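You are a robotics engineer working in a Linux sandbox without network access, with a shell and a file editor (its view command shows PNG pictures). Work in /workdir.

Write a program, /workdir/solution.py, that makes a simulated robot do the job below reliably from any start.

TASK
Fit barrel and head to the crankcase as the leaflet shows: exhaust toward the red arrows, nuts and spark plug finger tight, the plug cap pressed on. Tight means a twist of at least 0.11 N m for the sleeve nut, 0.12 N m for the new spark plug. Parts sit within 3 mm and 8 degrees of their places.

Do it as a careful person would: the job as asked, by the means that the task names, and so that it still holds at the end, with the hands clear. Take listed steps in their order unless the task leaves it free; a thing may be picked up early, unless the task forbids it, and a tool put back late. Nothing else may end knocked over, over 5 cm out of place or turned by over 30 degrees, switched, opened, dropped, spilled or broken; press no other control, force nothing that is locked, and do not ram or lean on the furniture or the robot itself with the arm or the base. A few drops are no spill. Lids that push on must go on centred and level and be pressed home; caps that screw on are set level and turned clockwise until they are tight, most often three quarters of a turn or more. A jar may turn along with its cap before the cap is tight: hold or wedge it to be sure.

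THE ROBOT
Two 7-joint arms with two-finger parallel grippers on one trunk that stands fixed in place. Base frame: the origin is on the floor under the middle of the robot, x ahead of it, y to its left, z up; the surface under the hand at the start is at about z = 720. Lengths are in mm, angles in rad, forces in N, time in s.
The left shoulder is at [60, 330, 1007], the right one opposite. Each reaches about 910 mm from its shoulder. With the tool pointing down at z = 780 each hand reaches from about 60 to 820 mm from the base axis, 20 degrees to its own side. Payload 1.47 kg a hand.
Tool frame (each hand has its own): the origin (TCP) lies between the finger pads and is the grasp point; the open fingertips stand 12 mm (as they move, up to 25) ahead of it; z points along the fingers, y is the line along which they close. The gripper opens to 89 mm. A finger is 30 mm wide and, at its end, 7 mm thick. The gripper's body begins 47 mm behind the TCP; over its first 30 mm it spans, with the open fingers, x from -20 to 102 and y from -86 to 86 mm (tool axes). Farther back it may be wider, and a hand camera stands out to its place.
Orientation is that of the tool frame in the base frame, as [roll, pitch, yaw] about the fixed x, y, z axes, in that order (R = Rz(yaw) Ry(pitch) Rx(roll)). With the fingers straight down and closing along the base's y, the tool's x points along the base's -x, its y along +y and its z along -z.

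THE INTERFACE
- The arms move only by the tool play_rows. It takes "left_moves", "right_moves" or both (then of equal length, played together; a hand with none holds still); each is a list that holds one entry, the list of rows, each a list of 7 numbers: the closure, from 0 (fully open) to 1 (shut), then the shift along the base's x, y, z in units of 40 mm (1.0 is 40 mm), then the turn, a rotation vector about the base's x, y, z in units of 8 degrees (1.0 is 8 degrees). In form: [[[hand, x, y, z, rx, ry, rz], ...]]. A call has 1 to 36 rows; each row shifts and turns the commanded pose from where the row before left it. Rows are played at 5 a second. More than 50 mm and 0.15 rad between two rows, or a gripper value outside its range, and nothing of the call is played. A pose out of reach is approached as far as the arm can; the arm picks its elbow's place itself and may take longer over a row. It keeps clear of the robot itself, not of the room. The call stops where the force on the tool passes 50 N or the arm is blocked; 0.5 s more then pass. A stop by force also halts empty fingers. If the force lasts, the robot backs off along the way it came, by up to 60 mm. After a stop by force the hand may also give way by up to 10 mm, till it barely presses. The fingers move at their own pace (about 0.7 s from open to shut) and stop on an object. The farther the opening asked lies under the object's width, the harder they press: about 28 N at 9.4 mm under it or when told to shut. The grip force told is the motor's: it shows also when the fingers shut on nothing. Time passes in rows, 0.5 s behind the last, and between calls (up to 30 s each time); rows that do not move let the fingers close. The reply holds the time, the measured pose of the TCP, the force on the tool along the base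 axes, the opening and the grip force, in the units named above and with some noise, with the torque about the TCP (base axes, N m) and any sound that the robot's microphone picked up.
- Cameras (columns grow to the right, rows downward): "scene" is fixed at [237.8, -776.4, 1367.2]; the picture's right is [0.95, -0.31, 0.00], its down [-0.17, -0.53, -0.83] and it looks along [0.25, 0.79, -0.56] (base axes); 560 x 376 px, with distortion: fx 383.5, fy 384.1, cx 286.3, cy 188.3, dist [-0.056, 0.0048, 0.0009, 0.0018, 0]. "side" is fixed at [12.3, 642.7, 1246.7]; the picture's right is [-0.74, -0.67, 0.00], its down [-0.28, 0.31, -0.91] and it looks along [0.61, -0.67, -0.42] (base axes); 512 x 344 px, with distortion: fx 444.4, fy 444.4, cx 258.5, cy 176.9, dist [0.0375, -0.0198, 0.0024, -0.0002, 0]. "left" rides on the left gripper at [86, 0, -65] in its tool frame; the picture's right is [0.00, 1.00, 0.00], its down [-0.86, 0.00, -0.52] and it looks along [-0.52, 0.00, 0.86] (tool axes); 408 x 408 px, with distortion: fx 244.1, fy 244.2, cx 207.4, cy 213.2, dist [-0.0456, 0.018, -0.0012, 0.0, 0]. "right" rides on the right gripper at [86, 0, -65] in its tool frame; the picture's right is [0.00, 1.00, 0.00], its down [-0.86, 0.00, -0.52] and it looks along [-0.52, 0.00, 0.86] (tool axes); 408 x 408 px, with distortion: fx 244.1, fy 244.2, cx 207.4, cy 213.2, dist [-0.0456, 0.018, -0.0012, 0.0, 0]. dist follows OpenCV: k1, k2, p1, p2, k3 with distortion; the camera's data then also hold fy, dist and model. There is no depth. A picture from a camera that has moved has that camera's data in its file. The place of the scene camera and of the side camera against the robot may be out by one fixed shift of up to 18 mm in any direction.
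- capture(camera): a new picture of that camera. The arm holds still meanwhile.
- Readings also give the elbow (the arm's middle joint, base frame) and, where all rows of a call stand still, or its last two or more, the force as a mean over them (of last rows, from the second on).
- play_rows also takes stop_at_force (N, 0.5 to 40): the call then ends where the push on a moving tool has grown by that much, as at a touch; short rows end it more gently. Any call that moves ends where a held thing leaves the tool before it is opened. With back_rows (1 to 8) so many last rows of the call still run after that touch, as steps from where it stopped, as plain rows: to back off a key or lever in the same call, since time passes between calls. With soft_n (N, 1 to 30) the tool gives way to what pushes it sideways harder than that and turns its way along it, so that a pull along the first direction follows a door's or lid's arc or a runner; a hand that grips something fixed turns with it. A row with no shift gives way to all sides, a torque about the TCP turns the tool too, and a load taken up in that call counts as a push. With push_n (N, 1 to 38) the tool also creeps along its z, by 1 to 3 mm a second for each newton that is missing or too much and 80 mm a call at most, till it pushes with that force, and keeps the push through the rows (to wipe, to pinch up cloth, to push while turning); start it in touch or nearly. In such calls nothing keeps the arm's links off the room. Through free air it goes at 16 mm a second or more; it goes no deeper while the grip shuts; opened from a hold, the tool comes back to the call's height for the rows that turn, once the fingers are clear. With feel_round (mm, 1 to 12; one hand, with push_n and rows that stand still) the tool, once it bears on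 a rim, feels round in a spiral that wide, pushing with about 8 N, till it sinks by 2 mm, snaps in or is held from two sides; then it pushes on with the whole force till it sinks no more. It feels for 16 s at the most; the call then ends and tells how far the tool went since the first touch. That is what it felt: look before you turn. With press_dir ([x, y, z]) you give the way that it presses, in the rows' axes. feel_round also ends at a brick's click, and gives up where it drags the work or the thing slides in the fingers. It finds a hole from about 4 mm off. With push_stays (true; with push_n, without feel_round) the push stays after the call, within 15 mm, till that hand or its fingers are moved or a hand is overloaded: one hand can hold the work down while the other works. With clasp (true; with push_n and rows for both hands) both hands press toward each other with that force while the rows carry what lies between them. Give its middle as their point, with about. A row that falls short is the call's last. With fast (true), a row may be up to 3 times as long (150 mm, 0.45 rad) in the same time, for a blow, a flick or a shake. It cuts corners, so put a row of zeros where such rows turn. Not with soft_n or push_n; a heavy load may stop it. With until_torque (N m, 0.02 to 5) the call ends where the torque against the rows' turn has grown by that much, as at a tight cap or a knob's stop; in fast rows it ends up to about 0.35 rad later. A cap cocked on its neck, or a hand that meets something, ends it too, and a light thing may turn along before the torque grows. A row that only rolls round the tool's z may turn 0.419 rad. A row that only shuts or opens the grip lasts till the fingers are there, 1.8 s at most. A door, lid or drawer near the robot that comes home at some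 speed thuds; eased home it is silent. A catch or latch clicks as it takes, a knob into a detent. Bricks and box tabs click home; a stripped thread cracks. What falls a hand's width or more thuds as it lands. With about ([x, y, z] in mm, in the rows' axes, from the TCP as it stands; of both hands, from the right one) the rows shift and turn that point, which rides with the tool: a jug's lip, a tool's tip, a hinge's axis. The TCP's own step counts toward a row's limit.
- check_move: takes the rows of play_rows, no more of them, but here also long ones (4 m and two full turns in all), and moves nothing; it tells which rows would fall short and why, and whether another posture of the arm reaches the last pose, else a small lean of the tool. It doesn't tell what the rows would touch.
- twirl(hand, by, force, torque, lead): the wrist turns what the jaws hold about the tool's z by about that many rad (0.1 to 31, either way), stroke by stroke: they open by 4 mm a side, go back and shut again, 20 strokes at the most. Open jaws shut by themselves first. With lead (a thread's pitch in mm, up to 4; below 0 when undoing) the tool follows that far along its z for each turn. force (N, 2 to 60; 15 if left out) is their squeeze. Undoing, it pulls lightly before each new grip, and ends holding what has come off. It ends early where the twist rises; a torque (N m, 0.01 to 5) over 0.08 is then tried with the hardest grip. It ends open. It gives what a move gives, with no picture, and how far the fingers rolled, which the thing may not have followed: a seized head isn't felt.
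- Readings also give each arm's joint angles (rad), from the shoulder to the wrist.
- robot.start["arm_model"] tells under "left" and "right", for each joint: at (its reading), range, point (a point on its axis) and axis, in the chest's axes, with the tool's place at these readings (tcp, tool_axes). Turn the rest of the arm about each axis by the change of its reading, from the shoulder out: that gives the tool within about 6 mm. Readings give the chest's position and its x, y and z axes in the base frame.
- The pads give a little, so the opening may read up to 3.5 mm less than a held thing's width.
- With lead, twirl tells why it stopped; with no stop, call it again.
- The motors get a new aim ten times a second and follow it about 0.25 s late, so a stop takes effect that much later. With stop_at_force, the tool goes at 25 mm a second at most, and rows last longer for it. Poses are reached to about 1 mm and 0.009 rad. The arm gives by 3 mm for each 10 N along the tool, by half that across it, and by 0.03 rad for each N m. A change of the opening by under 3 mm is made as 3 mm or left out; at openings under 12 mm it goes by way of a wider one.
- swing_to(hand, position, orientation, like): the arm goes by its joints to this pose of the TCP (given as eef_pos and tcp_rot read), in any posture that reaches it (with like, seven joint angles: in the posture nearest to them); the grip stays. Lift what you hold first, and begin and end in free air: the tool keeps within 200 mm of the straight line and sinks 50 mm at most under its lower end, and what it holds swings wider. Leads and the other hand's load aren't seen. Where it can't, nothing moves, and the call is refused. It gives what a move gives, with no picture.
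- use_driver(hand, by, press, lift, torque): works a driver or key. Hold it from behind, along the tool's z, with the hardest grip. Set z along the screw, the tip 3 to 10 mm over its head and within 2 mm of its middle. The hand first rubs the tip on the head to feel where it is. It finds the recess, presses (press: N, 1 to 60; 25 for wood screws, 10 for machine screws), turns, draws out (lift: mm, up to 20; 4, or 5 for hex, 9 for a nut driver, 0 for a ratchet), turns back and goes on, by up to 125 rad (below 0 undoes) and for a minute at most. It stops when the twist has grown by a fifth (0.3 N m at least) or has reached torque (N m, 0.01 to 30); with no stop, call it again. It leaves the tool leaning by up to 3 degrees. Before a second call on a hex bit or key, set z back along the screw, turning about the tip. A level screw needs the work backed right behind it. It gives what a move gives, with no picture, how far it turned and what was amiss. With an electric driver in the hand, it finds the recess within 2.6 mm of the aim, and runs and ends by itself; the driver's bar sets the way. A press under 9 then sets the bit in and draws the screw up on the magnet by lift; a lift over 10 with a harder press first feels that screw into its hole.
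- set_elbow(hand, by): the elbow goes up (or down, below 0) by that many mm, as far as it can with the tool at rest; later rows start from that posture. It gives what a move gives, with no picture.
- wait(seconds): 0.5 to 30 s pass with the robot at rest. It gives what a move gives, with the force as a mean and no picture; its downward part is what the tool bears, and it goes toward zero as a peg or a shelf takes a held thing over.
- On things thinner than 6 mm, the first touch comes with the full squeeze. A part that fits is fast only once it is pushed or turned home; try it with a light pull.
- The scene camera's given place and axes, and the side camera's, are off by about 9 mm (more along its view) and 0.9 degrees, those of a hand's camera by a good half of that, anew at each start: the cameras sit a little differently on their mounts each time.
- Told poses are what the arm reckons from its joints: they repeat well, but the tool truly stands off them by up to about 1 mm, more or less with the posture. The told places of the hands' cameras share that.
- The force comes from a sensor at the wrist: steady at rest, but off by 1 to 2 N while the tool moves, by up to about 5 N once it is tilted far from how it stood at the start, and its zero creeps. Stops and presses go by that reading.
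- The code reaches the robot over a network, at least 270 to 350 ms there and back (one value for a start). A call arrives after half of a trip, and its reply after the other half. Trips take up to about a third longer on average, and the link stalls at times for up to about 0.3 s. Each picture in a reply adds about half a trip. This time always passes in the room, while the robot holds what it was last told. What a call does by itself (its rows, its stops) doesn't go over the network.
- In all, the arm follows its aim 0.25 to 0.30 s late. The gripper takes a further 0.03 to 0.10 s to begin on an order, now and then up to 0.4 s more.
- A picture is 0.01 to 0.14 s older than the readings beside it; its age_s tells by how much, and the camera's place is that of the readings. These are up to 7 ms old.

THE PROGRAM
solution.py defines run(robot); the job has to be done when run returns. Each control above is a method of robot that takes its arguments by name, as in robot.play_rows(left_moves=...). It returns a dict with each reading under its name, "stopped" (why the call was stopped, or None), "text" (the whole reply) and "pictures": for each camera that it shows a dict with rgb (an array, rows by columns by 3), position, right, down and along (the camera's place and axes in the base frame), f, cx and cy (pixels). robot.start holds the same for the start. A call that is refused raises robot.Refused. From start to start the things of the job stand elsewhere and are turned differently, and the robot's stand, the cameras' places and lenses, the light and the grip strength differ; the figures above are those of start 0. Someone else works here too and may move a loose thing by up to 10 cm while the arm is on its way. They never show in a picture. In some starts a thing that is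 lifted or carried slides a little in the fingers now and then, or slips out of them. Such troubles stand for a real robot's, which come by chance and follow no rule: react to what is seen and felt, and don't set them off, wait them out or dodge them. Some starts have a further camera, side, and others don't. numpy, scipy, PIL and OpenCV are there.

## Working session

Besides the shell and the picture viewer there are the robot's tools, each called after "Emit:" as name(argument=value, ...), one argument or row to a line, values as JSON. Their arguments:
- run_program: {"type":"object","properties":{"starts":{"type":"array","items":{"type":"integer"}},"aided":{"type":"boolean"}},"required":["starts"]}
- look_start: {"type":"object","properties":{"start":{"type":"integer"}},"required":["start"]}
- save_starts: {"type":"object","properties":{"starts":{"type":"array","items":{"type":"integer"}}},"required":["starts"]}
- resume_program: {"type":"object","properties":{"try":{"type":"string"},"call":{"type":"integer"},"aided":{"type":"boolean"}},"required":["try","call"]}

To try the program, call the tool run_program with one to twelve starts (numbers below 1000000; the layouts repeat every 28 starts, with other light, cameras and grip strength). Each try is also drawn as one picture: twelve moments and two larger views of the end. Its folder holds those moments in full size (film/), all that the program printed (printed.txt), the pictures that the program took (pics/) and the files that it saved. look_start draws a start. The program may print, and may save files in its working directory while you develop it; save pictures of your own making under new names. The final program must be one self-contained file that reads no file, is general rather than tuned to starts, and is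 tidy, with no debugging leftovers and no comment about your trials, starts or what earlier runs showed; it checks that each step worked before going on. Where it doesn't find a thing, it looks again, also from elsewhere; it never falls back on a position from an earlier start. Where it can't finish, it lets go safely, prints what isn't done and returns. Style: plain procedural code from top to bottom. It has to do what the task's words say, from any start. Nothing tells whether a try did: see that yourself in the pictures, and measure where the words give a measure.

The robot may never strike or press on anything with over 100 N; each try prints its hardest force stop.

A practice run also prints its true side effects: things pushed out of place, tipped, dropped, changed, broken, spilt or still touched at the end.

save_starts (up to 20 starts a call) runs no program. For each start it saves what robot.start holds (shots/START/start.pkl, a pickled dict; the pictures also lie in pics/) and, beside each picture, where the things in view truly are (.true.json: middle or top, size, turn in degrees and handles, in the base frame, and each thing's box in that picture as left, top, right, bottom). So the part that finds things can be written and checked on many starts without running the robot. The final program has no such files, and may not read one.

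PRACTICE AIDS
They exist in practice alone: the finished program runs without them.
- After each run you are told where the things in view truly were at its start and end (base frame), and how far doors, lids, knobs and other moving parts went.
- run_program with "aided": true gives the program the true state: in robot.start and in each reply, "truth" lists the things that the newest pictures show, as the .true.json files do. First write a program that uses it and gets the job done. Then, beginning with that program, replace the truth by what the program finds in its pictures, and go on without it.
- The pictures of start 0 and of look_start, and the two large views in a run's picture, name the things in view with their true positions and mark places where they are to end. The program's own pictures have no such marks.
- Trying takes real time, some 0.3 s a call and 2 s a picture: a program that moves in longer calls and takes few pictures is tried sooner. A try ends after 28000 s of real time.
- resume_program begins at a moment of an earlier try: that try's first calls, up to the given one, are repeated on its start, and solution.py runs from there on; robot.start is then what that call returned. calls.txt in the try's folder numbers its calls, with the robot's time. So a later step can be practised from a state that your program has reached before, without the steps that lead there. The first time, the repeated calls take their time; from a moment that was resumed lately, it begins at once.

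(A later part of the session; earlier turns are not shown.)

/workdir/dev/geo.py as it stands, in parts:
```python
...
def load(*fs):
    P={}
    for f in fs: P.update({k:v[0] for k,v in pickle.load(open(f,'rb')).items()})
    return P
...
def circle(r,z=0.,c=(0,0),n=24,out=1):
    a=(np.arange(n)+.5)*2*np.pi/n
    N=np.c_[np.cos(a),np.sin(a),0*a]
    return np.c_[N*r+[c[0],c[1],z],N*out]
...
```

View /tmp/a.png

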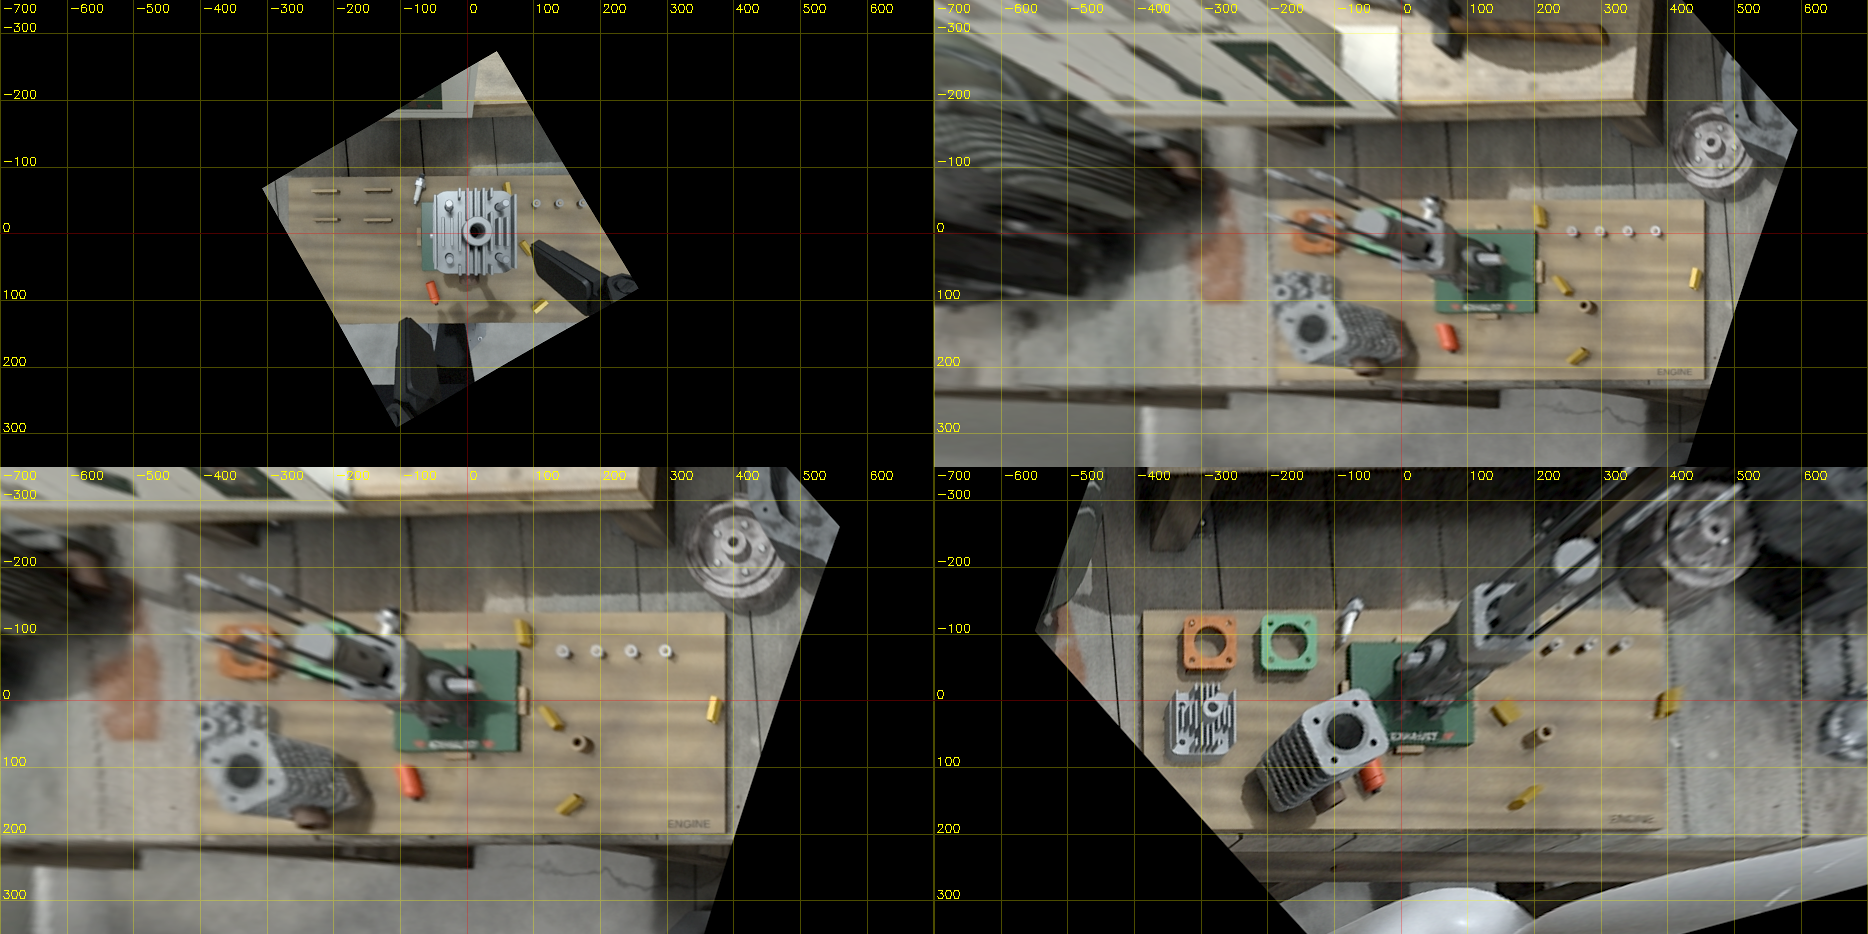

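View /tmp/b.png

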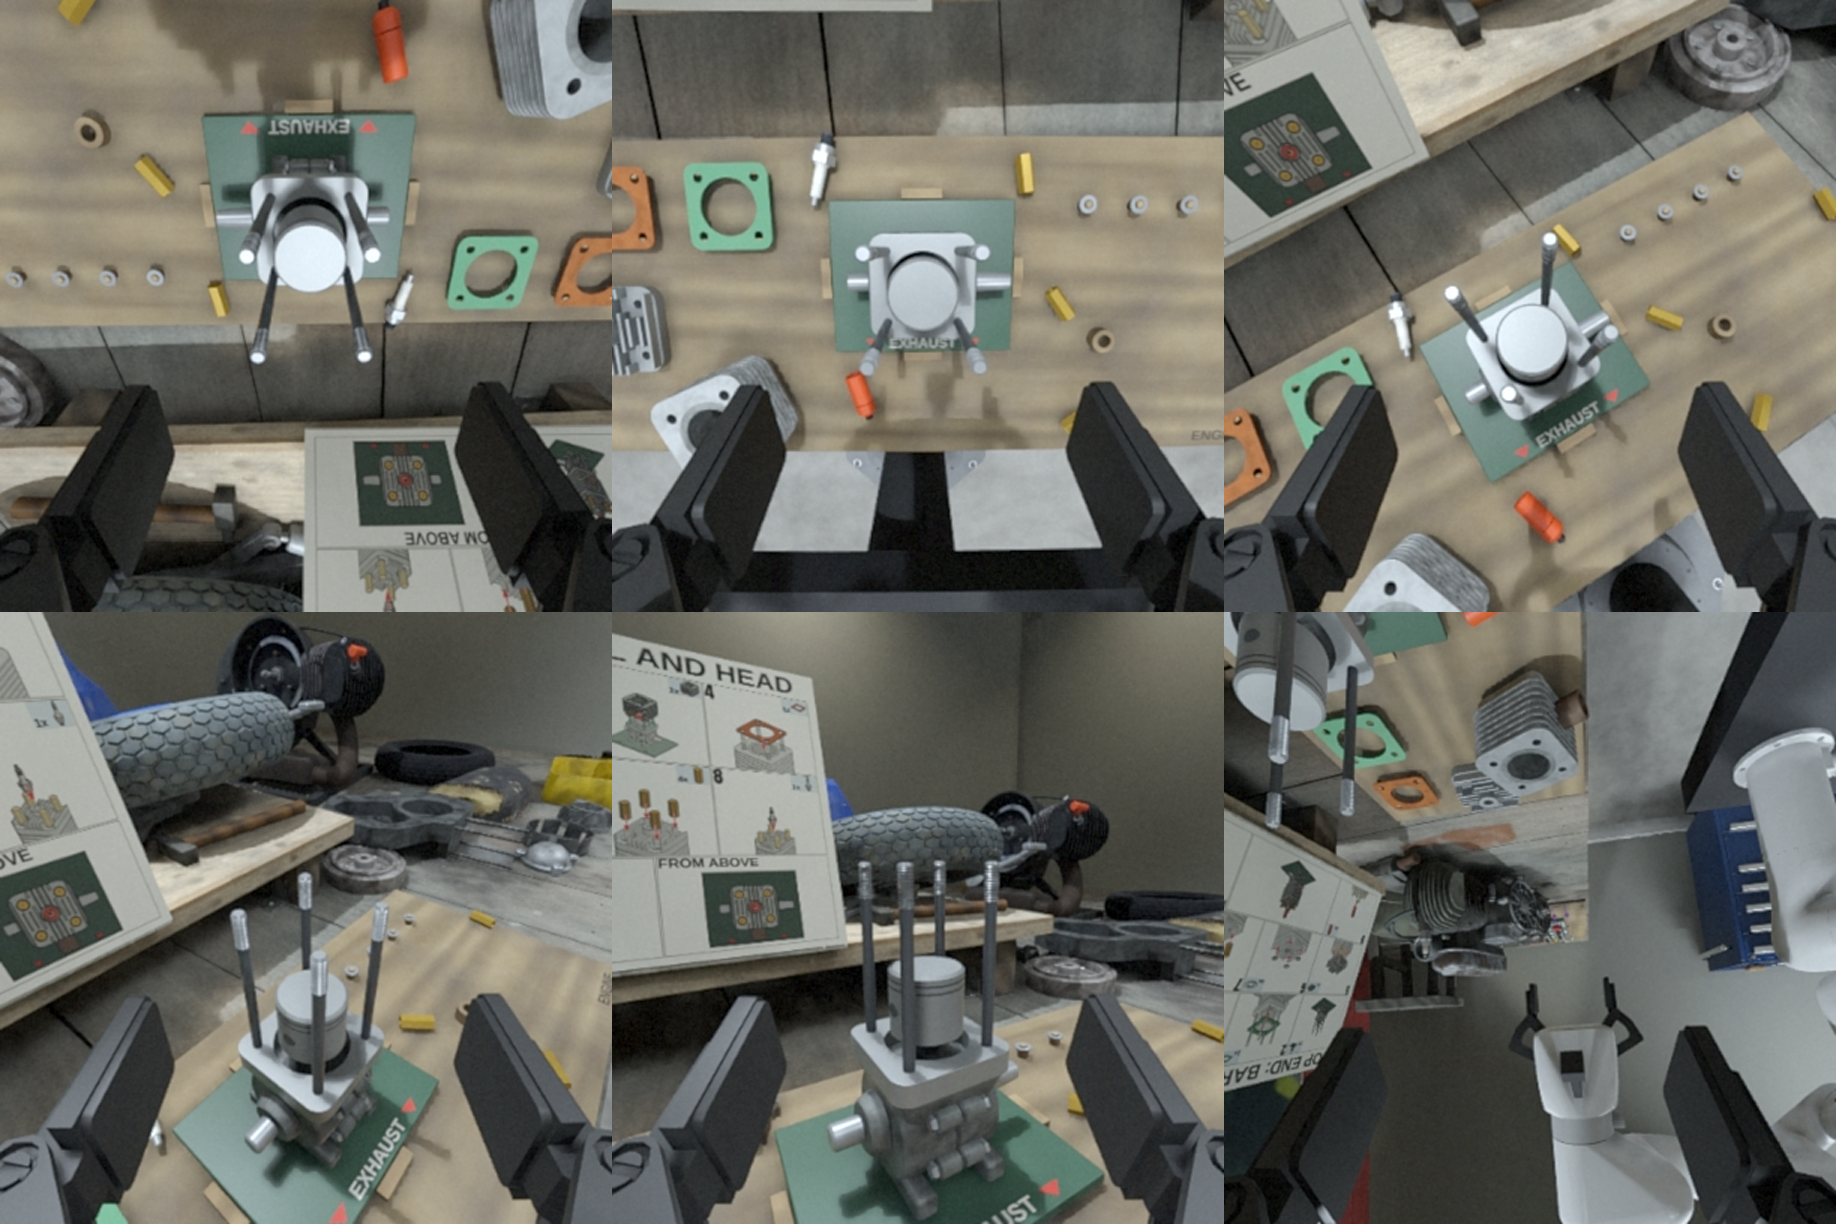

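```bash
mkdir -p /workdir/src; cd /workdir/src; cat > a_base.py <<'E'
import cv2
import numpy as np
from scipy.ndimage import map_coordinates
from scipy.optimize import least_squares
from scipy.spatial.transform import Rotation

HANDS = ('left', 'right')
UP = np.array([0., 0., 1.])
OPEN = 88.8

# Heights in the base frame (mm).
BENCH, BOARD, PLATE, DECK, STUD_TOP = 720., 732., 740., 827.6, 938.
BARREL_TOP, HEAD_FOOT = 901., 902.8
STUDS = np.array([(27., 27., 0.), (27., -27., 0.), (-27., 27., 0.), (-27., -27., 0.)])

# What is known of the robot and the room; filled in as the job goes on.
W = {}


class Trouble(Exception):
    """A step did not work out; it may be tried again."""


# ---------------------------------------------------------------- geometry

def turn(axis, degrees):
    return Rotation.from_rotvec(np.multiply.outer(np.radians(degrees), axis)).as_matrix()


def rotvec(R):
    return Rotation.from_matrix(R).as_rotvec()


def unit(v):
    return v / (np.linalg.norm(v, axis=-1, keepdims=True) + 1e-12)


def heading(v):
    return np.degrees(np.arctan2(v[1], v[0]))


def tool(yaw, tilt=0.):
    """Fingers down, camera on the side that yaw points to; a tilt leans the fingers that way."""
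    return turn(UP, yaw) @ turn([0, -1, 0], tilt) @ np.diag([1., -1., -1.])


def tip(width):
    """How far the fingertips stand ahead of the TCP at this opening."""
    return np.sqrt(55 ** 2 - (width / 2 - 8.935) ** 2) - 29.84


def at(x, y, z):
    """A place given relative to the crankcase (x away from the exhaust side), at height z."""
    centre, R = W['engine']
    return R @ [x, y, 0.] + [centre[0], centre[1], z]


# -------------------------------------------------------------- kinematics

def learn_arms(start):
    chest, axes = np.array(start['chest position']), np.array(start['chest axes']).T
    W['arm'] = {}
    for hand in HANDS:
        model = start['arm_model'][hand]
        axis = unit(np.array(model['axis']) @ axes.T)
        cross = np.cross(np.eye(3), axis[:, None])
        low, high = np.array(model['range']).T
        W['arm'][hand] = dict(at=np.array(model['at']), low=low + 0.03, high=high - 0.03, axis=axis, cross=cross,
                              square=cross @ cross, point=np.array(model['point']) @ axes.T + chest,
                              tcp=axes @ model['tcp'] + chest, R=axes @ np.array(model['tool_axes']).T)


def shoulder(hand):
    return W['arm'][hand]['point'][0]


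def forward(hand, q):
    """Tool places and axes, joint places and axes, for rows of joint angles."""
    arm = W['arm'][hand]
    change = (q - arm['at'])[:, :, None, None]
    turns = np.eye(3) + np.sin(change) * arm['cross'] + (1 - np.cos(change)) * arm['square']
    R, shift = np.tile(np.eye(3), (len(q), 1, 1)), np.zeros((len(q), 3))
    points, axes = np.empty((2, len(q), 7, 3))
    for i in range(7):
        points[:, i], axes[:, i] = R @ arm['point'][i] + shift, R @ arm['axis'][i]
        R = R @ turns[:, i]
        shift = points[:, i] - R @ arm['point'][i]
    return R @ arm['tcp'] + shift, R @ arm['R'], points, axes


def strain(hand, q):
    """How awkward postures are (elbow or wrist rolled, joints near their ends), and the slope of that."""
    arm = W['arm'][hand]
    weight, off = np.array([0, 0, 1., 0, 0.5, 0, 0.02]), q - [0, 0, -0.3, 0, 0, 0, 0]
    over = np.maximum(q - arm['high'] + 0.45, 0) + np.minimum(q - arm['low'] - 0.3, 0) * 1.
    return (weight * off ** 2 + 6 * over ** 2).sum(1), weight * off + 6 * over


def inverse(hand, p, R, q=None, steps=12):
    """Joint angles for rows of poses, and how far they fall short: as rows would move from q, else the easiest."""
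    arm = W['arm'][hand]
    free = q is None
    if free:
        out = p - shoulder(hand)
        q = np.tile([0, 0.2, -0.3, 1.7, 0, 1.0, 0], (len(p), 1))
        q[:, 0] = np.arctan2(out[:, 1], out[:, 0]) * arm['axis'][0, 2] + 0.3
        _, seed, _, axes = forward(hand, q)
        twist = seed.transpose(0, 2, 1) @ R
        q[:, 6] = np.arctan2(twist[:, 1, 0] - twist[:, 0, 1], twist[:, 0, 0] + twist[:, 1, 1])
        q[:, 6] *= np.sign(axes[0, 6] @ seed[0, :, 2])
        steps = 36
    q = np.array(np.broadcast_to(q, (len(p), 7)))
    for step in range(steps + 1):
        here, Rh, points, axes = forward(hand, q)
        error = np.c_[p - here, 300 * rotvec(R @ Rh.transpose(0, 2, 1))]
        if step == steps or (not free and np.abs(error).max() < 0.05):
            break
        J = np.concatenate([np.cross(axes, here[:, None] - points), 300 * axes], 2)
        damped = J.transpose(0, 2, 1) @ J + np.eye(6) * (30 + 40 * np.linalg.norm(error, axis=1))[:, None, None]
        pull = -0.3 * strain(hand, q)[1] if free and 4 < step < steps - 8 else 0 * q
        change = pull + (J @ np.linalg.solve(damped, (error - np.einsum('nj,njk->nk', pull, J))[..., None]))[..., 0]
        q = q + change * np.minimum(1, 0.4 / (np.abs(change).max(1, keepdims=True) + 1e-9))
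        if free and step < 12:
            q[:, 6] = (q[:, 6] + np.pi) % (2 * np.pi) - np.pi
        else:
            q = np.clip(q, arm['low'], arm['high'])
    return q, np.linalg.norm(error, axis=1)


# -------------------------------------------------------------- clearances

def block(centre, half_x, half_y, top, bottom=0., corner=0., R=None):
    """An upright box with rounded corners, lined up with the crankcase unless R is given."""
    R = W['engine'][1] if R is None else R
    return [centre[0], centre[1], R[0, 0], R[1, 0], half_x - corner, half_y - corner, corner, bottom, top]


def fixtures():
    """The board and what is fixed on and around it, by name."""
    found = {'bench': block(at(0, 0, 0), 2000, 2000, BENCH),
             'board': block(at(-30, 0, 0), 165, 390, BOARD),
             'plate': block(at(0, 0, 0), 75, 90, PLATE),
             'case': block(at(0, 0, 0), 54, 42, DECK, corner=12),
             'shaft': block(at(0, -6, 0), 12, 74, 792, 760),
             'shelf': block(at(450, 25, 0), 257, 385, 850, 805),
             'on shelf': block(at(500, 25, 0), 255, 385, 1050, 805),
             'leaflet': block(at(250, 190, 0), 80, 215, 920, 840),
             'leaflet middle': block(at(290, 190, 0), 90, 215, 1020, 840),
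             'leaflet top': block(at(330, 190, 0), 85, 215, 1150, 840),
             'left clutter': block(at(100, 800, 0), 300, 290, 930),
             'right clutter': block(at(0, -900, 0), 300, 290, 830),
             'far clutter': block(at(400, -600, 0), 260, 260, 790, corner=70),
             'holder': block(at(-57, -180, 0), 12, 12, 749, corner=12)}
    for k, (x, y) in enumerate([(1, 0), (-1, 0), (0, 1), (0, -1)]):
        found['jig %d' % k] = block(at(81 * x, 96 * y, 0), 5 + 16 * abs(y), 5 + 16 * abs(x), 739)
        found['peg %d' % k] = block(at(70, -160 - 50 * k, 0), 9, 9, 746, corner=9)
    for name, y in (('base gasket', 185), ('head gasket', 300)):
        found['rails of ' + name] = block(at(70, y, 0), 40, 40, 746, corner=10)
    return found


def obstacles(without=()):
    return np.array([b for name, b in {**W['fixtures'], **W['blocks']}.items() if not name.startswith(tuple(without))])


def gaps(balls, radii, blocks):
    """For sets of balls (sets, balls, 3), the gap that each ball leaves to the nearest block."""
    low, high = balls.min((0, 1)) - radii.max() - 40, balls.max((0, 1)) + radii.max() + 40
    least = np.full(balls.shape[:2], 40. + radii.max(), np.float32)
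    x, y, z = np.moveaxis(balls.astype(np.float32), 2, 0)
    for cx, cy, cos, sin, hx, hy, corner, bottom, top in blocks.astype(np.float32):
        size = np.array([abs(cos) * hx + abs(sin) * hy, abs(sin) * hx + abs(cos) * hy]) + corner
        if top < low[2] or np.any([cx, cy] + size < low[:2]) or np.any([cx, cy] - size > high[:2]):
            continue
        a = np.abs((x - cx) * cos + (y - cy) * sin) - hx
        b = np.abs((y - cy) * cos - (x - cx) * sin) - hy
        side = np.hypot(np.maximum(a, 0), np.maximum(b, 0)) + np.minimum(np.maximum(a, b), 0) - corner
        over = np.maximum(z - top, bottom - z)
        least = np.minimum(least, np.hypot(np.maximum(side, 0), np.maximum(over, 0))
                           + np.minimum(np.maximum(side, over), 0))
    return least - radii


def hand_balls(width):
    """Balls (x, y, z, radius; tool frame) that cover the gripper; all but the fingers' include a margin."""
    half, end, swing = width / 2, tip(width), 0.85 * (1 - width / OPEN)
    balls = [(x, half + y, end - z, 0) for x in (-15, -7.5, 0, 7.5, 15)
             for y, z in ((0, 0), (7, 0), (7, 7), (12, 14), (12, 24), (12, 36), (0, 12))]
    root = np.array([half + 9, end - 46])
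    bend = [28 + 52 * np.cos(swing) - 23 * np.sin(swing), -92 + 52 * np.sin(swing) + 23 * np.cos(swing)]
    balls += [(0, *(root + t * (bend - root)), r) for t, r in ((0, 15), (0.5, 13), (1, 13))]
    balls += [(0, 34, -70, 28), (0, 26, -100, 35), (0, 16, -135, 41), (0, 48, -54, 11), (-46, 12, -90, 16),
              (-46, 12, -114, 16), (14, 22, -55, 13), (-14, 22, -55, 13)]
    balls += [(x, -y, z, r) for x, y, z, r in balls]
    balls += [(0, 0, -70, 28), (94, 0, -83, 29), (62, 0, -108, 14), (0, 0, -175, 48), (0, 0, -215, 48),
              (0, 0, -255, 50)]
    return np.array(balls, float)


def hand_gap(p, R, balls, blocks):
    return gaps(p[:, None] + balls[:, :3] @ R.transpose(0, 2, 1), balls[:, 3], blocks).min(1)


def arm_gap(hand, q, blocks):
    points = forward(hand, q)[2]
    share = np.linspace(0, 1, 5)[:, None]
    balls = points[:, None, 4] * (1 - share) + points[:, None, 3] * share
    return gaps(balls, np.array([68., 60, 60, 62, 70]), blocks).min(1)


# ------------------------------------------------------------------ moving

def pose(hand):
    now = W['now']
    return np.array(now[hand + '_eef_pos'], float), Rotation.from_euler('xyz', now[hand + '_tcp_rot']).as_matrix()


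def joints(hand):
    return np.array(W['now'][hand + '_joint angles'], float)


def opening(hand):
    return W['now'][hand + '_gripper_width']


def call(name, **arguments):
    try:
        W['now'] = getattr(W['robot'], name)(**arguments)
    except W['robot'].Refused as refusal:
        raise Trouble('%s was refused: %s' % (name, refusal))
    return W['now']['stopped']


def play(hand, steps, **options):
    """Plays steps of (shift in mm, rotation vector in rad); returns why they were stopped, if so."""
    closure = float(np.clip(1 - W['asked'][hand] / OPEN, 0, 1))
    rows = [[closure, *map(float, np.divide(d, 40)), *map(float, np.degrees(v) / 8)] for d, v in steps]
    for first in range(0, len(rows), 36):
        if call('play_rows', **{hand + '_moves': [rows[first:first + 36]]}, **options):
            break
    return W['now']['stopped']


def jaws(hand, width):
    W['asked'][hand] = width
    play(hand, [(np.zeros(3), np.zeros(3))] * 2)


def move(hand, p, R=None, step=30., **options):
    """A straight move; returns why it was stopped, if so."""
    here, Rh = pose(hand)
    d, v = p - here, np.zeros(3) if R is None else rotvec(R @ Rh.T)
    n = int(max(1, np.ceil(np.linalg.norm(d) / step), np.ceil(np.linalg.norm(v) / 0.12)))
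    return play(hand, [(d / n, v / n)] * n, **options)


def shift(hand, d, **options):
    return move(hand, pose(hand)[0] + d, **options)


def must_move(hand, p, R=None, **options):
    stopped = move(hand, p, R, **options)
    if stopped or np.linalg.norm(pose(hand)[0] - p) > 8:
        raise Trouble('the %s hand did not get where it was sent (%s)' % (hand, stopped))


def settle(hand, point, place, R, within=0.4):
    """Brings a point of the tool frame to a place as exactly as the joints' steps allow."""
    for attempt in range(14):
        p, Rh = pose(hand)
        error = place - p - Rh @ point
        angle = rotvec(R @ Rh.T)
        if np.hypot(*error[:2]) < within * (1 + attempt / 14) and abs(error[2]) < 0.7 and np.abs(angle).max() < 0.006:
            return
        if attempt == 0:
            must_move(hand, place - R @ point, R, step=15)
        else:
            dither = W['dice'].normal(0, 0.001, 3)
            must_move(hand, p + 0.7 * error, Rotation.from_rotvec(0.6 * angle + dither).as_matrix() @ Rh)


def swing(hand, q, p=None, R=None):
    if p is None:
        p, R = (v[0] for v in forward(hand, q[None])[:2])
    stopped = call('swing_to', hand=hand, position=p.tolist(), like=q.tolist(),
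                   orientation=Rotation.from_matrix(R).as_euler('xyz').tolist())
    if stopped or np.linalg.norm(pose(hand)[0] - p) > 8:
        raise Trouble('the %s arm did not get where it was sent (%s)' % (hand, stopped))


def path_gap(hand, path, balls, blocks):
    """The least gap along postures joined by joint moves; near the two ends a smaller one will do."""
    q = np.vstack([np.linspace(a, b, int(np.abs(b - a).max() / 0.03) + 2) for a, b in zip(path, path[1:])])
    p, R = forward(hand, q)[:2]
    gap = np.minimum(hand_gap(p, R, balls, blocks), arm_gap(hand, q, blocks))
    way = np.r_[0, np.cumsum(np.abs(np.diff(q, axis=0)).max(1))]
    wanted = np.minimum(18, np.minimum(gap[0] - 2 + 40 * way, gap[-1] - 2 + 40 * (way[-1] - way)))
    return (gap - wanted).min()


def travel(hand, q, p=None, R=None):
    """Takes the arm to posture q (that of pose p, R), over whatever is in between."""
    start, blocks = joints(hand), obstacles()
    balls = np.vstack([hand_balls(max(opening(hand), 12)), W['load'][hand]])
    ends, Rs = forward(hand, np.array([start, (start + q) / 2, q]))[:2]
    inward = unit((shoulder(hand) - ends) * [1, 1, 0])
    paths = [[start, q]]
    for height, back in ((50, 0), (110, 20), (180, 50), (250, 90), (250, 200), (330, 150)):
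        raised = ends + back * inward
        raised[:, 2] = np.maximum(ends[:, 2], np.minimum(ends[:, 2] + height, 1110))
        a, b, c = inverse(hand, raised, Rs, np.array([start, (start + q) / 2, q]), 20)[0]
        paths += [[start, b, q], [start, a, q], [start, c, q], [start, a, c, q], [start, a, b, c, q],
                  [start, a, W['home'][hand], c, q]]
    for path in paths:
        if path_gap(hand, path, balls, blocks) >= 0:
            for via in path[1:-1]:
                swing(hand, via)
            return swing(hand, q, p, R)
    raise Trouble('no free way for the %s arm' % hand)
E
cat > /workdir/dev/t_ik.py <<'E'
import pickle,time
exec(open('/workdir/src/a_base.py').read())
np.set_printoptions(precision=2,suppress=True,linewidth=150)
st=pickle.load(open('/workdir/shots/0/start.pkl','rb'));learn_arms(st)
for h in HANDS:
    print(forward(h,np.array([st[h+'_joint angles']]))[0],st[h+'_eef_pos'])
    s=shoulder(h)
    for d,z,tilt in ((300,760,0),(450,760,45),(550,760,45),(550,760,-30),(700,760,0),(720,760,0),(800,770,25),(500,960,0),(685,960,0),(740,960,15),(400,1100,0)):
        yaws=np.arange(-180,180,30.)
        p=np.tile([60+d,s[1],z],(len(yaws),1)).astype(float);R=np.array([tool(y,tilt) for y in yaws])
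        t=time.time();q,e=inverse(h,p,R)
        print(h,d,z,tilt,e.round(1),strain(h,q)[0].round(1),round(time.time()-t,3))
    print(q)
t=time.time();inverse(h,np.tile(p,(50,1)),np.tile(R,(50,1,1)));print(time.time()-t)
E
python3 /workdir/dev/t_ik.py
```

```text
[[ 370.36  129.05 1166.94]] [370.1, 128.9, 1166.8]
left 300 760 0 [7.2 0.  0.  0.  0.  0.  0.  0.  0.  0.  0.  0. ] [1.  0.3 0.3 0.2 0.2 0.2 0.2 0.2 0.2 0.2 0.3 0.4] 0.009
left 450 760 45 [0. 0. 0. 0. 0. 0. 0. 0. 0. 0. 0. 0.] [0.8 0.4 0.4 0.6 1.2 2.4 0.  0.3 1.  0.4 0.2 0.2] 0.009
left 550 760 45 [18.4  0.9  0.   0.   0.   0.   0.   0.   0.   0.   0.   0.7] [1.5 0.3 0.4 0.6 1.1 1.2 0.  0.3 0.6 0.3 0.1 0.2] 0.009
left 550 760 -30 [0. 0. 0. 0. 0. 0. 0. 0. 0. 0. 0. 0.] [0.5 0.2 0.2 0.1 0.  0.  0.  0.1 0.2 0.3 0.6 1.1] 0.008
left 700 760 0 [0. 0. 0. 0. 0. 0. 0. 0. 0. 0. 0. 0.] [1.1 0.2 0.1 0.1 0.1 0.  0.  0.  0.  0.1 0.1 0.2] 0.009
left 720 760 0 [0. 0. 0. 0. 0. 0. 0. 0. 0. 0. 0. 0.] [1.4 0.2 0.1 0.1 0.1 0.  0.  0.  0.  0.1 0.1 0.2] 0.009
left 800 770 25 [144.2 132.5 103.9  64.7  24.7   0.    0.    0.   24.5  64.4 103.4 132. ] [1.5 0.2 0.3 0.3 0.2 0.1 0.  0.  0.  0.1 0.1 0.2] 0.009
left 500 960 0 [12.6  0.   0.   0.   0.   0.   0.   0.   0.   0.   0.   0. ] [1.6 0.1 0.1 0.1 0.  0.  0.  0.  0.  0.  0.1 0.1] 0.009
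left 685 960 0 [0. 0. 0. 0. 0. 0. 0. 0. 0. 0. 0. 0.] [1.4 0.2 0.1 0.1 0.  0.  0.  0.  0.  0.1 0.1 0.2] 0.009
left 740 960 15 [86.5 78.6 59.9 34.5  9.   0.   0.   0.   8.9 34.4 59.7 78.5] [1.5 0.2 0.2 0.2 0.1 0.1 0.  0.  0.  0.1 0.1 0.1] 0.009
left 400 1100 0 [0. 0. 0. 0. 0. 0. 0. 0. 0. 0. 0. 0.] [0.6 0.1 0.1 0.  0.  0.  0.  0.  0.  0.1 0.1 0.2] 0.008
[[ 0.99 -0.4  -0.78  1.92 -0.28  1.52 -2.88]
 [ 0.36 -0.27 -0.3   1.93 -0.08  1.48 -2.54]
 [ 0.35 -0.27 -0.3   1.93 -0.08  1.48 -2.02]
 [ 0.35 -0.27 -0.3   1.93 -0.08  1.48 -1.5 ]
 [ 0.35 -0.27 -0.29  1.93 -0.08  1.48 -0.97]
 [ 0.35 -0.27 -0.29  1.93 -0.08  1.48 -0.45]
 [ 0.34 -0.27 -0.29  1.93 -0.08  1.48  0.07]
 [ 0.34 -0.27 -0.29  1.93 -0.08  1.47  0.59]
 [ 0.34 -0.27 -0.28  1.93 -0.08  1.47  1.12]
 [ 0.33 -0.27 -0.28  1.93 -0.07  1.47  1.64]
 [ 0.33 -0.27 -0.28  1.93 -0.07  1.47  2.16]
 [ 0.19 -0.26 -0.16  1.93 -0.04  1.47  2.66]]
[[ 350.6  -174.17 1140.88]] [350.7, -173.9, 1141.6]
right 300 760 0 [7.3 0.  0.  0.  0.  0.  0.  0.  0.  0.  0.  0. ] [1.  0.4 0.3 0.2 0.2 0.2 0.2 0.2 0.2 0.2 0.3 0.3] 0.008
right 450 760 45 [0. 0. 0. 0. 0. 0. 0. 0. 0. 0. 0. 0.] [0.8 0.2 0.2 0.4 1.  0.3 0.  2.4 1.2 0.6 0.4 0.4] 0.008
right 550 760 45 [18.5  0.8  0.   0.   0.   0.   0.   0.   0.   0.   0.   0.9] [1.5 0.2 0.1 0.3 0.6 0.3 0.  1.2 1.1 0.6 0.4 0.3] 0.008
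right 550 760 -30 [0. 0. 0. 0. 0. 0. 0. 0. 0. 0. 0. 0.] [0.5 1.1 0.6 0.3 0.2 0.1 0.  0.  0.  0.1 0.2 0.2] 0.008
right 700 760 0 [0. 0. 0. 0. 0. 0. 0. 0. 0. 0. 0. 0.] [1.1 0.2 0.1 0.1 0.  0.  0.  0.  0.1 0.1 0.1 0.2] 0.008
right 720 760 0 [0. 0. 0. 0. 0. 0. 0. 0. 0. 0. 0. 0.] [1.4 0.2 0.1 0.1 0.  0.  0.  0.  0.1 0.1 0.1 0.2] 0.008
right 800 770 25 [144.2 132.1 103.4  64.5  24.5   0.    0.    0.   24.8  64.9 104.  132.5] [1.5 0.2 0.1 0.1 0.  0.  0.  0.1 0.2 0.3 0.3 0.2] 0.008
right 500 960 0 [12.4  0.   0.   0.   0.   0.   0.   0.   0.   0.   0.   0. ] [1.6 0.1 0.1 0.  0.  0.  0.  0.  0.  0.1 0.1 0.1] 0.008
right 685 960 0 [0. 0. 0. 0. 0. 0. 0. 0. 0. 0. 0. 0.] [1.4 0.2 0.1 0.1 0.  0.  0.  0.  0.  0.1 0.1 0.2] 0.008
right 740 960 15 [86.5 78.5 59.8 34.4  9.   0.   0.   0.   9.2 34.6 60.  78.7] [1.5 0.1 0.1 0.1 0.  0.  0.  0.1 0.1 0.2 0.2 0.2] 0.008
right 400 1100 0 [0. 0. 0. 0. 0. 0. 0. 0. 0. 0. 0. 0.] [0.6 0.2 0.1 0.1 0.  0.  0.  0.  0.  0.  0.1 0.1] 0.008
[[ 0.99 -0.4  -0.78  1.92 -0.28  1.52 -2.88]
 [ 0.19 -0.26 -0.16  1.93 -0.04  1.47  2.66]
 [ 0.33 -0.27 -0.28  1.93 -0.07  1.47  2.16]
 [ 0.33 -0.27 -0.28  1.93 -0.07  1.47  1.64]
 [ 0.34 -0.27 -0.28  1.93 -0.08  1.47  1.12]
 [ 0.34 -0.27 -0.29  1.93 -0.08  1.47  0.59]
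 [ 0.34 -0.27 -0.29  1.93 -0.08  1.47  0.07]
 [ 0.35 -0.27 -0.29  1.93 -0.08  1.48 -0.45]
 [ 0.35 -0.27 -0.29  1.93 -0.08  1.48 -0.97]
 [ 0.35 -0.27 -0.3   1.93 -0.08  1.48 -1.5 ]
 [ 0.35 -0.27 -0.3   1.93 -0.08  1.48 -2.02]
 [ 0.36 -0.27 -0.3   1.93 -0.08  1.48 -2.54]]
0.09708142280578613
```

```bash
cd /workdir/src; cat > b_vision.py <<'E'


# ---------------------------------------------------------------- pictures

def as_view(picture, hand=None):
    """A picture with its camera's place and axes; a hand's camera is placed by its measured mount."""
    u, _, v = np.linalg.svd(np.array([picture['right'], picture['down'], picture['along']], float).T)
    view = dict(rgb=picture['rgb'].astype(np.float32), place=np.array(picture['position'], float), axes=u @ v,
                K=np.array([[picture['f'], 0, picture['cx']], [0, picture.get('fy', picture['f']), picture['cy']],
                            [0, 0, 1]]), dist=np.array(picture.get('dist', [0] * 5), float), hand=hand)
    view['hidden'] = np.zeros(view['rgb'].shape[:2], np.uint8)
    if hand:
        view['tool'], view['width'] = pose(hand), opening(hand)
        if hand in W['mount']:
            mount(view, *W['mount'][hand])
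        hide_fingers(view)
    return view


def mount(view, place, axes):
    p, R = view['tool']
    view['place'], view['axes'] = p + R @ place, R @ axes


def hide_fingers(view):
    p, R = view['tool']
    half, end = view['width'] / 2, tip(view['width'])
    view['hidden'][:] = 0
    for side in (1, -1):
        for corners in (((0, 1), (7, 1), (0, 18), (7, 18)), ((0, 15), (12, 15), (0, 50), (12, 50)),
                        ((0, 42), (17, 42), (0, 70), (50, 70))):
            points = np.array([(x, side * (half + y), end - z) for x in (-15.5, 15.5) for y, z in corners])
            hull = cv2.convexHull(np.round(project(view, points @ R.T + p)).astype(np.int32))
            cv2.fillConvexPoly(view['hidden'], hull, 1)
    view['hidden'] = cv2.dilate(view['hidden'], np.ones((5, 5), np.uint8))


def look(camera):
    return as_view(W['robot'].capture(camera=camera)['pictures'][camera], camera if camera in HANDS else None)


def project(view, points):
    local = (points - view['place']) @ view['axes']
    x, y = np.moveaxis(local[..., :2] / np.maximum(local[..., 2:], 5), -1, 0)
    k1, k2, p1, p2, k3 = view['dist']
    r2 = np.minimum(x * x + y * y, 3)
    scale, K = 1 + r2 * (k1 + r2 * (k2 + r2 * k3)), view['K']
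    return np.stack([K[0, 0] * (x * scale + 2 * p1 * x * y + p2 * (r2 + 2 * x * x)) + K[0, 2],
                     K[1, 1] * (y * scale + p1 * (r2 + 2 * y * y) + 2 * p2 * x * y) + K[1, 2]], -1)


def on_level(view, pixels, z):
    """Where the rays through these pixels meet the height z."""
    flat = cv2.undistortPoints(np.reshape(pixels, (-1, 1, 2)).astype(float), view['K'], view['dist'])[:, 0]
    rays = np.c_[flat, np.ones(len(flat))] @ view['axes'].T
    return view['place'] + rays * ((z - view['place'][2]) / np.minimum(rays[:, 2], -1e-3))[:, None]


def in_sight(view, pixels):
    rows, columns = view['hidden'].shape
    u, v = np.moveaxis(np.round(pixels).astype(int), -1, 0)
    return ((u > 2) & (v > 2) & (u < columns - 3) & (v < rows - 3)
            & (view['hidden'][v.clip(0, rows - 1), u.clip(0, columns - 1)] == 0))


def sample(image, pixels):
    return map_coordinates(image, [pixels[..., 1], pixels[..., 0]], order=1, mode='nearest')


def channel(view, kind):
    """An image in which things of one kind are bright; the board's wood, lit or shaded, is about nil."""
    if kind not in view:
        r, g, b = np.moveaxis(view['rgb'] / W['wood'].get(view['hand'], WOOD), 2, 0)
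        view[kind] = {'light': lambda: 12 * np.sqrt(view['rgb'].mean(2)), 'dark': lambda: -channel(view, 'light'),
                      'brass': lambda: (r + g) / 2 - b, 'red': lambda: r - g, 'green': lambda: g - r,
                      'orange': lambda: r - (g + b) / 2, 'steel': lambda: b - r}[kind]()
    return view[kind]


WOOD = np.array([1.22, 1.03, 0.75], np.float32)


# ------------------------------------------------------------------ shapes
# A flat shape is rows of (point, outward direction) along level edges; a solid one is a list of convex pieces.

def line(a, b, out, count):
    share = (np.arange(count)[:, None] + 0.5) / count
    return np.c_[np.array(a) * (1 - share) + np.array(b) * share, np.tile(out, (count, 1))]


def ring(radius, z=0., count=24, middle=(0, 0, 0)):
    """A disc's edge, or with a negative radius a hole's."""
    out = turn(UP, (np.arange(count) + 0.5) * 360 / count)[:, :, 0]
    return np.c_[out * abs(radius) + middle + z * UP, out * np.sign(radius)]


def rectangle(half_x, half_y, corner, z=0., count=10):
    edges = []
    for k, (a, b) in enumerate([(half_x, half_y), (half_y, half_x)] * 2):
        side = line([a, corner - b + 1, z], [a, b - corner - 1, z], [1, 0, 0], count)
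        if corner:
            side = np.vstack([side, ring(corner, z, 12, (a - corner, b - corner, 0))[:3]])
        edges.append((side.reshape(-1, 3) @ turn(UP, 90 * k).T).reshape(-1, 6))
    return np.vstack(edges)


def stud_holes(z=0.):
    return np.vstack([ring(-4.3, z, 12, stud) for stud in STUDS])


def fin(start, end, y, z):
    count = max(2, int((end - start) / 5))
    ends = [[x, y, z, out, 0, 0] for x, out in ((start, -1), (end, 1)) if abs(x) != 22] * 2
    return np.vstack([line([start + 1, y + 1.2 * s, z], [end - 1, y + 1.2 * s, z], [0, s, 0], count)
                      for s in (1, -1)] + [ends])


def prism(profile, sides=20):
    """The convex body with these (radius, height) along its z."""
    out = turn(UP, np.arange(sides) * 360 / sides)[:, :, 0]
    return np.vstack([out * radius + z * UP for radius, z in profile])


def edge_points(view, shape, p, R):
    """Points of a shape's outline in its own frame, and the outward direction of each in the picture."""
    if not isinstance(shape, list):
        points, out = shape[:, :3] @ R.T + p, shape[:, 3:6] @ R.T
        pixels = project(view, points)
        along = shape[:, 6:] if shape.shape[1] > 6 else np.cross(shape[:, 3:6], UP)
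        normal = unit(project(view, points + 0.2 * along @ R.T) - pixels)[:, ::-1] * [1, -1]
        return shape[:, :3], normal * np.sign(((project(view, points + 0.2 * out) - pixels) * normal).sum(1))[:, None]
    corners = [project(view, piece @ R.T + p).astype(np.float32) for piece in shape]
    hulls = [cv2.convexHull(c, returnPoints=False)[:, 0] for c in corners]
    points, normals = [], []
    for k, (piece, pixels, hull) in enumerate(zip(shape, corners, hulls)):
        loop = np.r_[hull, hull[0]]
        sides = np.diff(pixels[loop], axis=0)
        way = np.r_[0, np.cumsum(np.linalg.norm(sides, axis=1))]
        marks = np.arange(0.5, way[-1], max(2., way[-1] / 90))
        side = np.searchsorted(way, marks) - 1
        share = ((marks - way[side]) / (way[side + 1] - way[side]))[:, None]
        spots = pixels[loop[side]] + share * sides[side]
        keep = [all(cv2.pointPolygonTest(corners[j][hulls[j]], tuple(map(float, spot)), True) < -1
                    for j in range(len(shape)) if j != k) for spot in spots]
        points.append((piece[loop[side]] * (1 - share) + piece[loop[side + 1]] * share)[keep])
        normals.append((unit(sides[side])[:, ::-1] * [1, -1])[keep])
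    return np.vstack(points), np.vstack(normals)


def find_edges(view, image, pixels, normals, span):
    """The steepest fall of the image along each normal, within span pixels, and its strength."""
    steps = np.arange(-span - 1, span + 1.01, 0.25)
    track = pixels[:, None] + steps[:, None] * normals[:, None]
    across = (normals[:, ::-1] * [1, -1])[:, None]
    values = sum(sample(image, track + k * across) for k in (-0.8, 0, 0.8)) / 3
    fall = (values[:, :-6] - values[:, 6:]) * in_sight(view, track[:, 3:-3])
    best = fall[:, 1:-1].argmax(1) + 1
    strength = fall[np.arange(len(best)), best]
    weight = np.maximum(fall - 0.5 * strength[:, None], 0) * (np.abs(np.arange(fall.shape[1]) - best[:, None]) <= 6)
    found = pixels + normals * ((weight * steps[3:-3]).sum(1) / (weight.sum(1) + 1e-9))[:, None]
    clean = (best > 1) & (best < fall.shape[1] - 2) & in_sight(view, found - normals) & in_sight(view, found + normals)
    return found, strength * clean


def match(view, shape, kind, p, R, span):
    """Pairs points of the shape with edges in the picture; also tells how many were in sight."""
    points, normals = edge_points(view, shape, p, R)
    pixels = project(view, points @ R.T + p)
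    seen = in_sight(view, pixels)
    if seen.sum() < 4:
        return points[:0], normals[:0], pixels[:0], 0
    found, strength = find_edges(view, channel(view, kind), pixels[seen], normals[seen], span)
    good = strength > max(0.25 * np.percentile(strength, 70), 1.5)
    return points[seen][good], normals[seen][good], found[good], seen.sum()


LEVEL = (20, 20, 0, 0, 0, 20)
FREE = (20, 20, 20, 20, 20, 20)


def fit(views, shape, kind, p, R, doubt=LEVEL, spans=(8, 5, 3, 2), basis=np.eye(3)):
    """Fits a shape's pose to pictures. doubt: how far (mm, degrees, in the basis) the guess may be out.

    Returns the place, the axes and the share of the outline in sight that lies on edges."""
    free = np.flatnonzero(doubt)
    doubt, x = np.array(doubt, float)[free], np.zeros(len(free))

    def moved(x):
        full = np.zeros(6)
        full[free] = x
        return p + basis @ full[:3], Rotation.from_rotvec(basis @ np.radians(full[3:])).as_matrix() @ R

    def misses(x):
        place, axes = moved(x)
        return np.concatenate([((project(view, points @ axes.T + place) - found) * normals).sum(1)
                               for view, (points, normals, found, _) in zip(views, pairs)])

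    for span in spans:
        pairs = [match(view, shape, kind, *moved(x), span) for view in views]
        if sum(len(pair[0]) for pair in pairs) < 8:
            return (*moved(x), 0.)
        for _ in range(4):
            miss = misses(x)
            J = np.array([misses(x + 0.02 * step) - miss for step in np.eye(len(x))]).T / 0.02
            weight = 1 / (1 + (miss / max(span / 5, 0.4)) ** 2)
            x = x - np.linalg.solve(J.T * weight @ J + np.diag(1 / doubt ** 2), J.T * weight @ miss + x / doubt ** 2)
    return (*moved(x), (np.abs(misses(x)) < 0.7).sum() / max(sum(pair[3] for pair in pairs), 12))


BARREL = np.vstack([rectangle(44.9, 44.9, 16), ring(-23.4, count=40), stud_holes()])
BOSS = np.vstack([ring(13.7, 37.2, 40), ring(-7.15, 37.2, 30)])
HEAD = np.vstack([BOSS] + [fin(*sorted((s * 22, s * 43.7)), y, 27.6) for s in (1, -1) for y in (0, 7.96, -7.96)]
                 + [fin(a, b, s * y, z) for s in (1, -1) for a, b, y, z in (
                     (-19.8, 19.8, 15.9, 27.6), (34, 43.7, 15.9, 27.6), (-43.7, -34, 15.9, 27.6),
                     (-14.2, 14.2, 23.8, 27.6), (-15.2, 15.2, 32.8, 24.4), (-38, 38, 40.85, 24.4))])
WASHER = np.vstack([ring(8.4), ring(-4.4, count=16)])
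NUT = [prism([(8.05, -17), (8.05, 17)], 6)]
E
cat > /workdir/dev/dv.py <<'E'
import pickle,time,glob,os
for f in sorted(glob.glob('/workdir/src/[a-y]_*.py')): exec(compile(open(f).read(),f,'exec'))
np.set_printoptions(precision=2,suppress=True,linewidth=170)
W.update(mount={},wood={})
def old_views(run,names,h,fix=(0,0,0)):
    P=pickle.load(open('/workdir/runs/%s/pics.pkl'%run,'rb'));out=[]
    off=np.load('/workdir/dev/off0_%s.npy'%h)
    for n in names:
        pic,W['now']=P[n];v=as_view(pic,h)
        if h not in W['mount']:
            v['place']=v['place']+v['axes']@(off[:3]+fix);v['axes']=v['axes']@Rotation.from_rotvec(off[3:]).as_matrix();hide_fingers(v)
        out.append(v)
    return out
def drawn(v,items=(),sc=3,crop=None,g=0.7,kind=None,label=''):
    im=(255*(v['rgb'][:,:,::-1]/255)**g).astype(np.uint8) if kind is None else cv2.cvtColor(np.clip(128+2*channel(v,kind),0,255).astype(np.uint8),cv2.COLOR_GRAY2BGR)
    im=cv2.resize(im,None,fx=sc,fy=sc,interpolation=cv2.INTER_CUBIC)
    for shape,p,R in items:
        pts,nn=edge_points(v,shape,p,R);uv=project(v,pts@R.T+p);ok=in_sight(v,uv)
        for (a,b),o in zip((uv+.5)*sc-.5,ok):
            if abs(a)<1e4 and abs(b)<1e4: cv2.circle(im,(int(round(a)),int(round(b))),1,(0,0,255) if o else (255,0,0),-1)
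    if crop:
        u,w=project(v,items[0][1]) if len(crop)==1 else crop[1:];r=int(crop[0]*sc)
        im=cv2.getRectSubPix(im,(2*r,2*r),(int(u*sc),int(w*sc)))
    cv2.putText(im,label,(4,16),0,0.5,(0,255,255),1)
    return im
def sheet(ims,cols,out='/tmp/a.png'):
    ims=list(ims);H=max(i.shape[0] for i in ims);Wd=max(i.shape[1] for i in ims)
    ims=[cv2.copyMakeBorder(i,0,H-i.shape[0],0,Wd-i.shape[1],0) for i in ims]
    while len(ims)%cols: ims.append(np.zeros_like(ims[0]))
    cv2.imwrite(out,np.vstack([np.hstack(ims[i:i+cols]) for i in range(0,len(ims),cols)]))
def lying(yaw): return turn(UP,yaw)@turn([0,1,0],90)@turn(UP,30)
E
cat > /workdir/dev/t1.py <<'E'
exec(open('/workdir/dev/dv.py').read())
V=old_views('012_start0',['w0','n0','n1'],'right')+old_views('013_start0',['n0','n1','w0_look'],'right')
print([np.median(v['rgb'][150:250,150:250].reshape(-1,3),0) for v in V])
ims=[]
for vs,p,yaw in (([0],(516,-165),35),([1],(516,-165),35),([2],(516,-165),35),([0,1,2],(516,-165),35),([3,4],(528,-404),-10),([5],(641,-124),10)):
    vs=[V[i] for i in vs]
    for d in (LEVEL,FREE):
        t=time.time();c,R,s=fit(vs,NUT,'brass',np.array([*p,739.]),lying(yaw),d);print(c,heading(R[:,2]),R[2],round(s,2),round(time.time()-t,3))
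    ims+=[drawn(vs[0],[(NUT,c,R)],4,(50,)),drawn(vs[0],[(NUT,c,R)],4,(50,),kind='brass')]
sheet(ims,4)
E
python3 /workdir/dev/t1.py
```

```text
[array([95., 87., 67.], dtype=float32), array([90., 82., 62.], dtype=float32), array([101.,  93.,  73.], dtype=float32), array([83., 81., 63.], dtype=float32), array([87., 85., 72.], dtype=float32), array([26., 23., 16.], dtype=float32)]
[ 514.42 -166.52  739.  ] 36.63549496968135 [-0.87  0.5   0.  ] 0.97 0.009
[ 514.34 -166.53  738.98] 35.9987724546907 [-0.86  0.51  0.02] 0.96 0.009
[ 514.62 -166.21  739.  ] 36.63543341345123 [-0.87  0.5   0.  ] 1.0 0.008
[ 514.57 -166.26  738.74] 36.631521258285666 [-0.85  0.53  0.  ] 0.99 0.009
[ 514.99 -166.01  739.  ] 36.55697608528008 [-0.87  0.5   0.  ] 0.89 0.007
[ 514.55 -166.46  741.57] 36.531482488556236 [-0.75  0.66 -0.06] 0.85 0.008
[ 514.6  -166.29  739.  ] 36.66270823291796 [-0.87  0.5   0.  ] 0.92 0.017
[ 514.61 -166.3   739.05] 36.62609404952766 [-0.86  0.52  0.  ] 0.92 0.022
[ 526.63 -404.06  739.  ] -10.986931670715466 [-0.87  0.5   0.  ] 0.89 0.013
[ 526.58 -404.02  738.65] -11.086993019098804 [-0.88  0.48  0.  ] 0.95 0.015
[ 639.18 -124.55  739.  ] 8.981765213072494 [-0.87  0.5   0.  ] 0.91 0.007
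[ 639.11 -124.5   738.9 ] 8.522155508279305 [-0.87  0.5   0.01] 0.92 0.008
```

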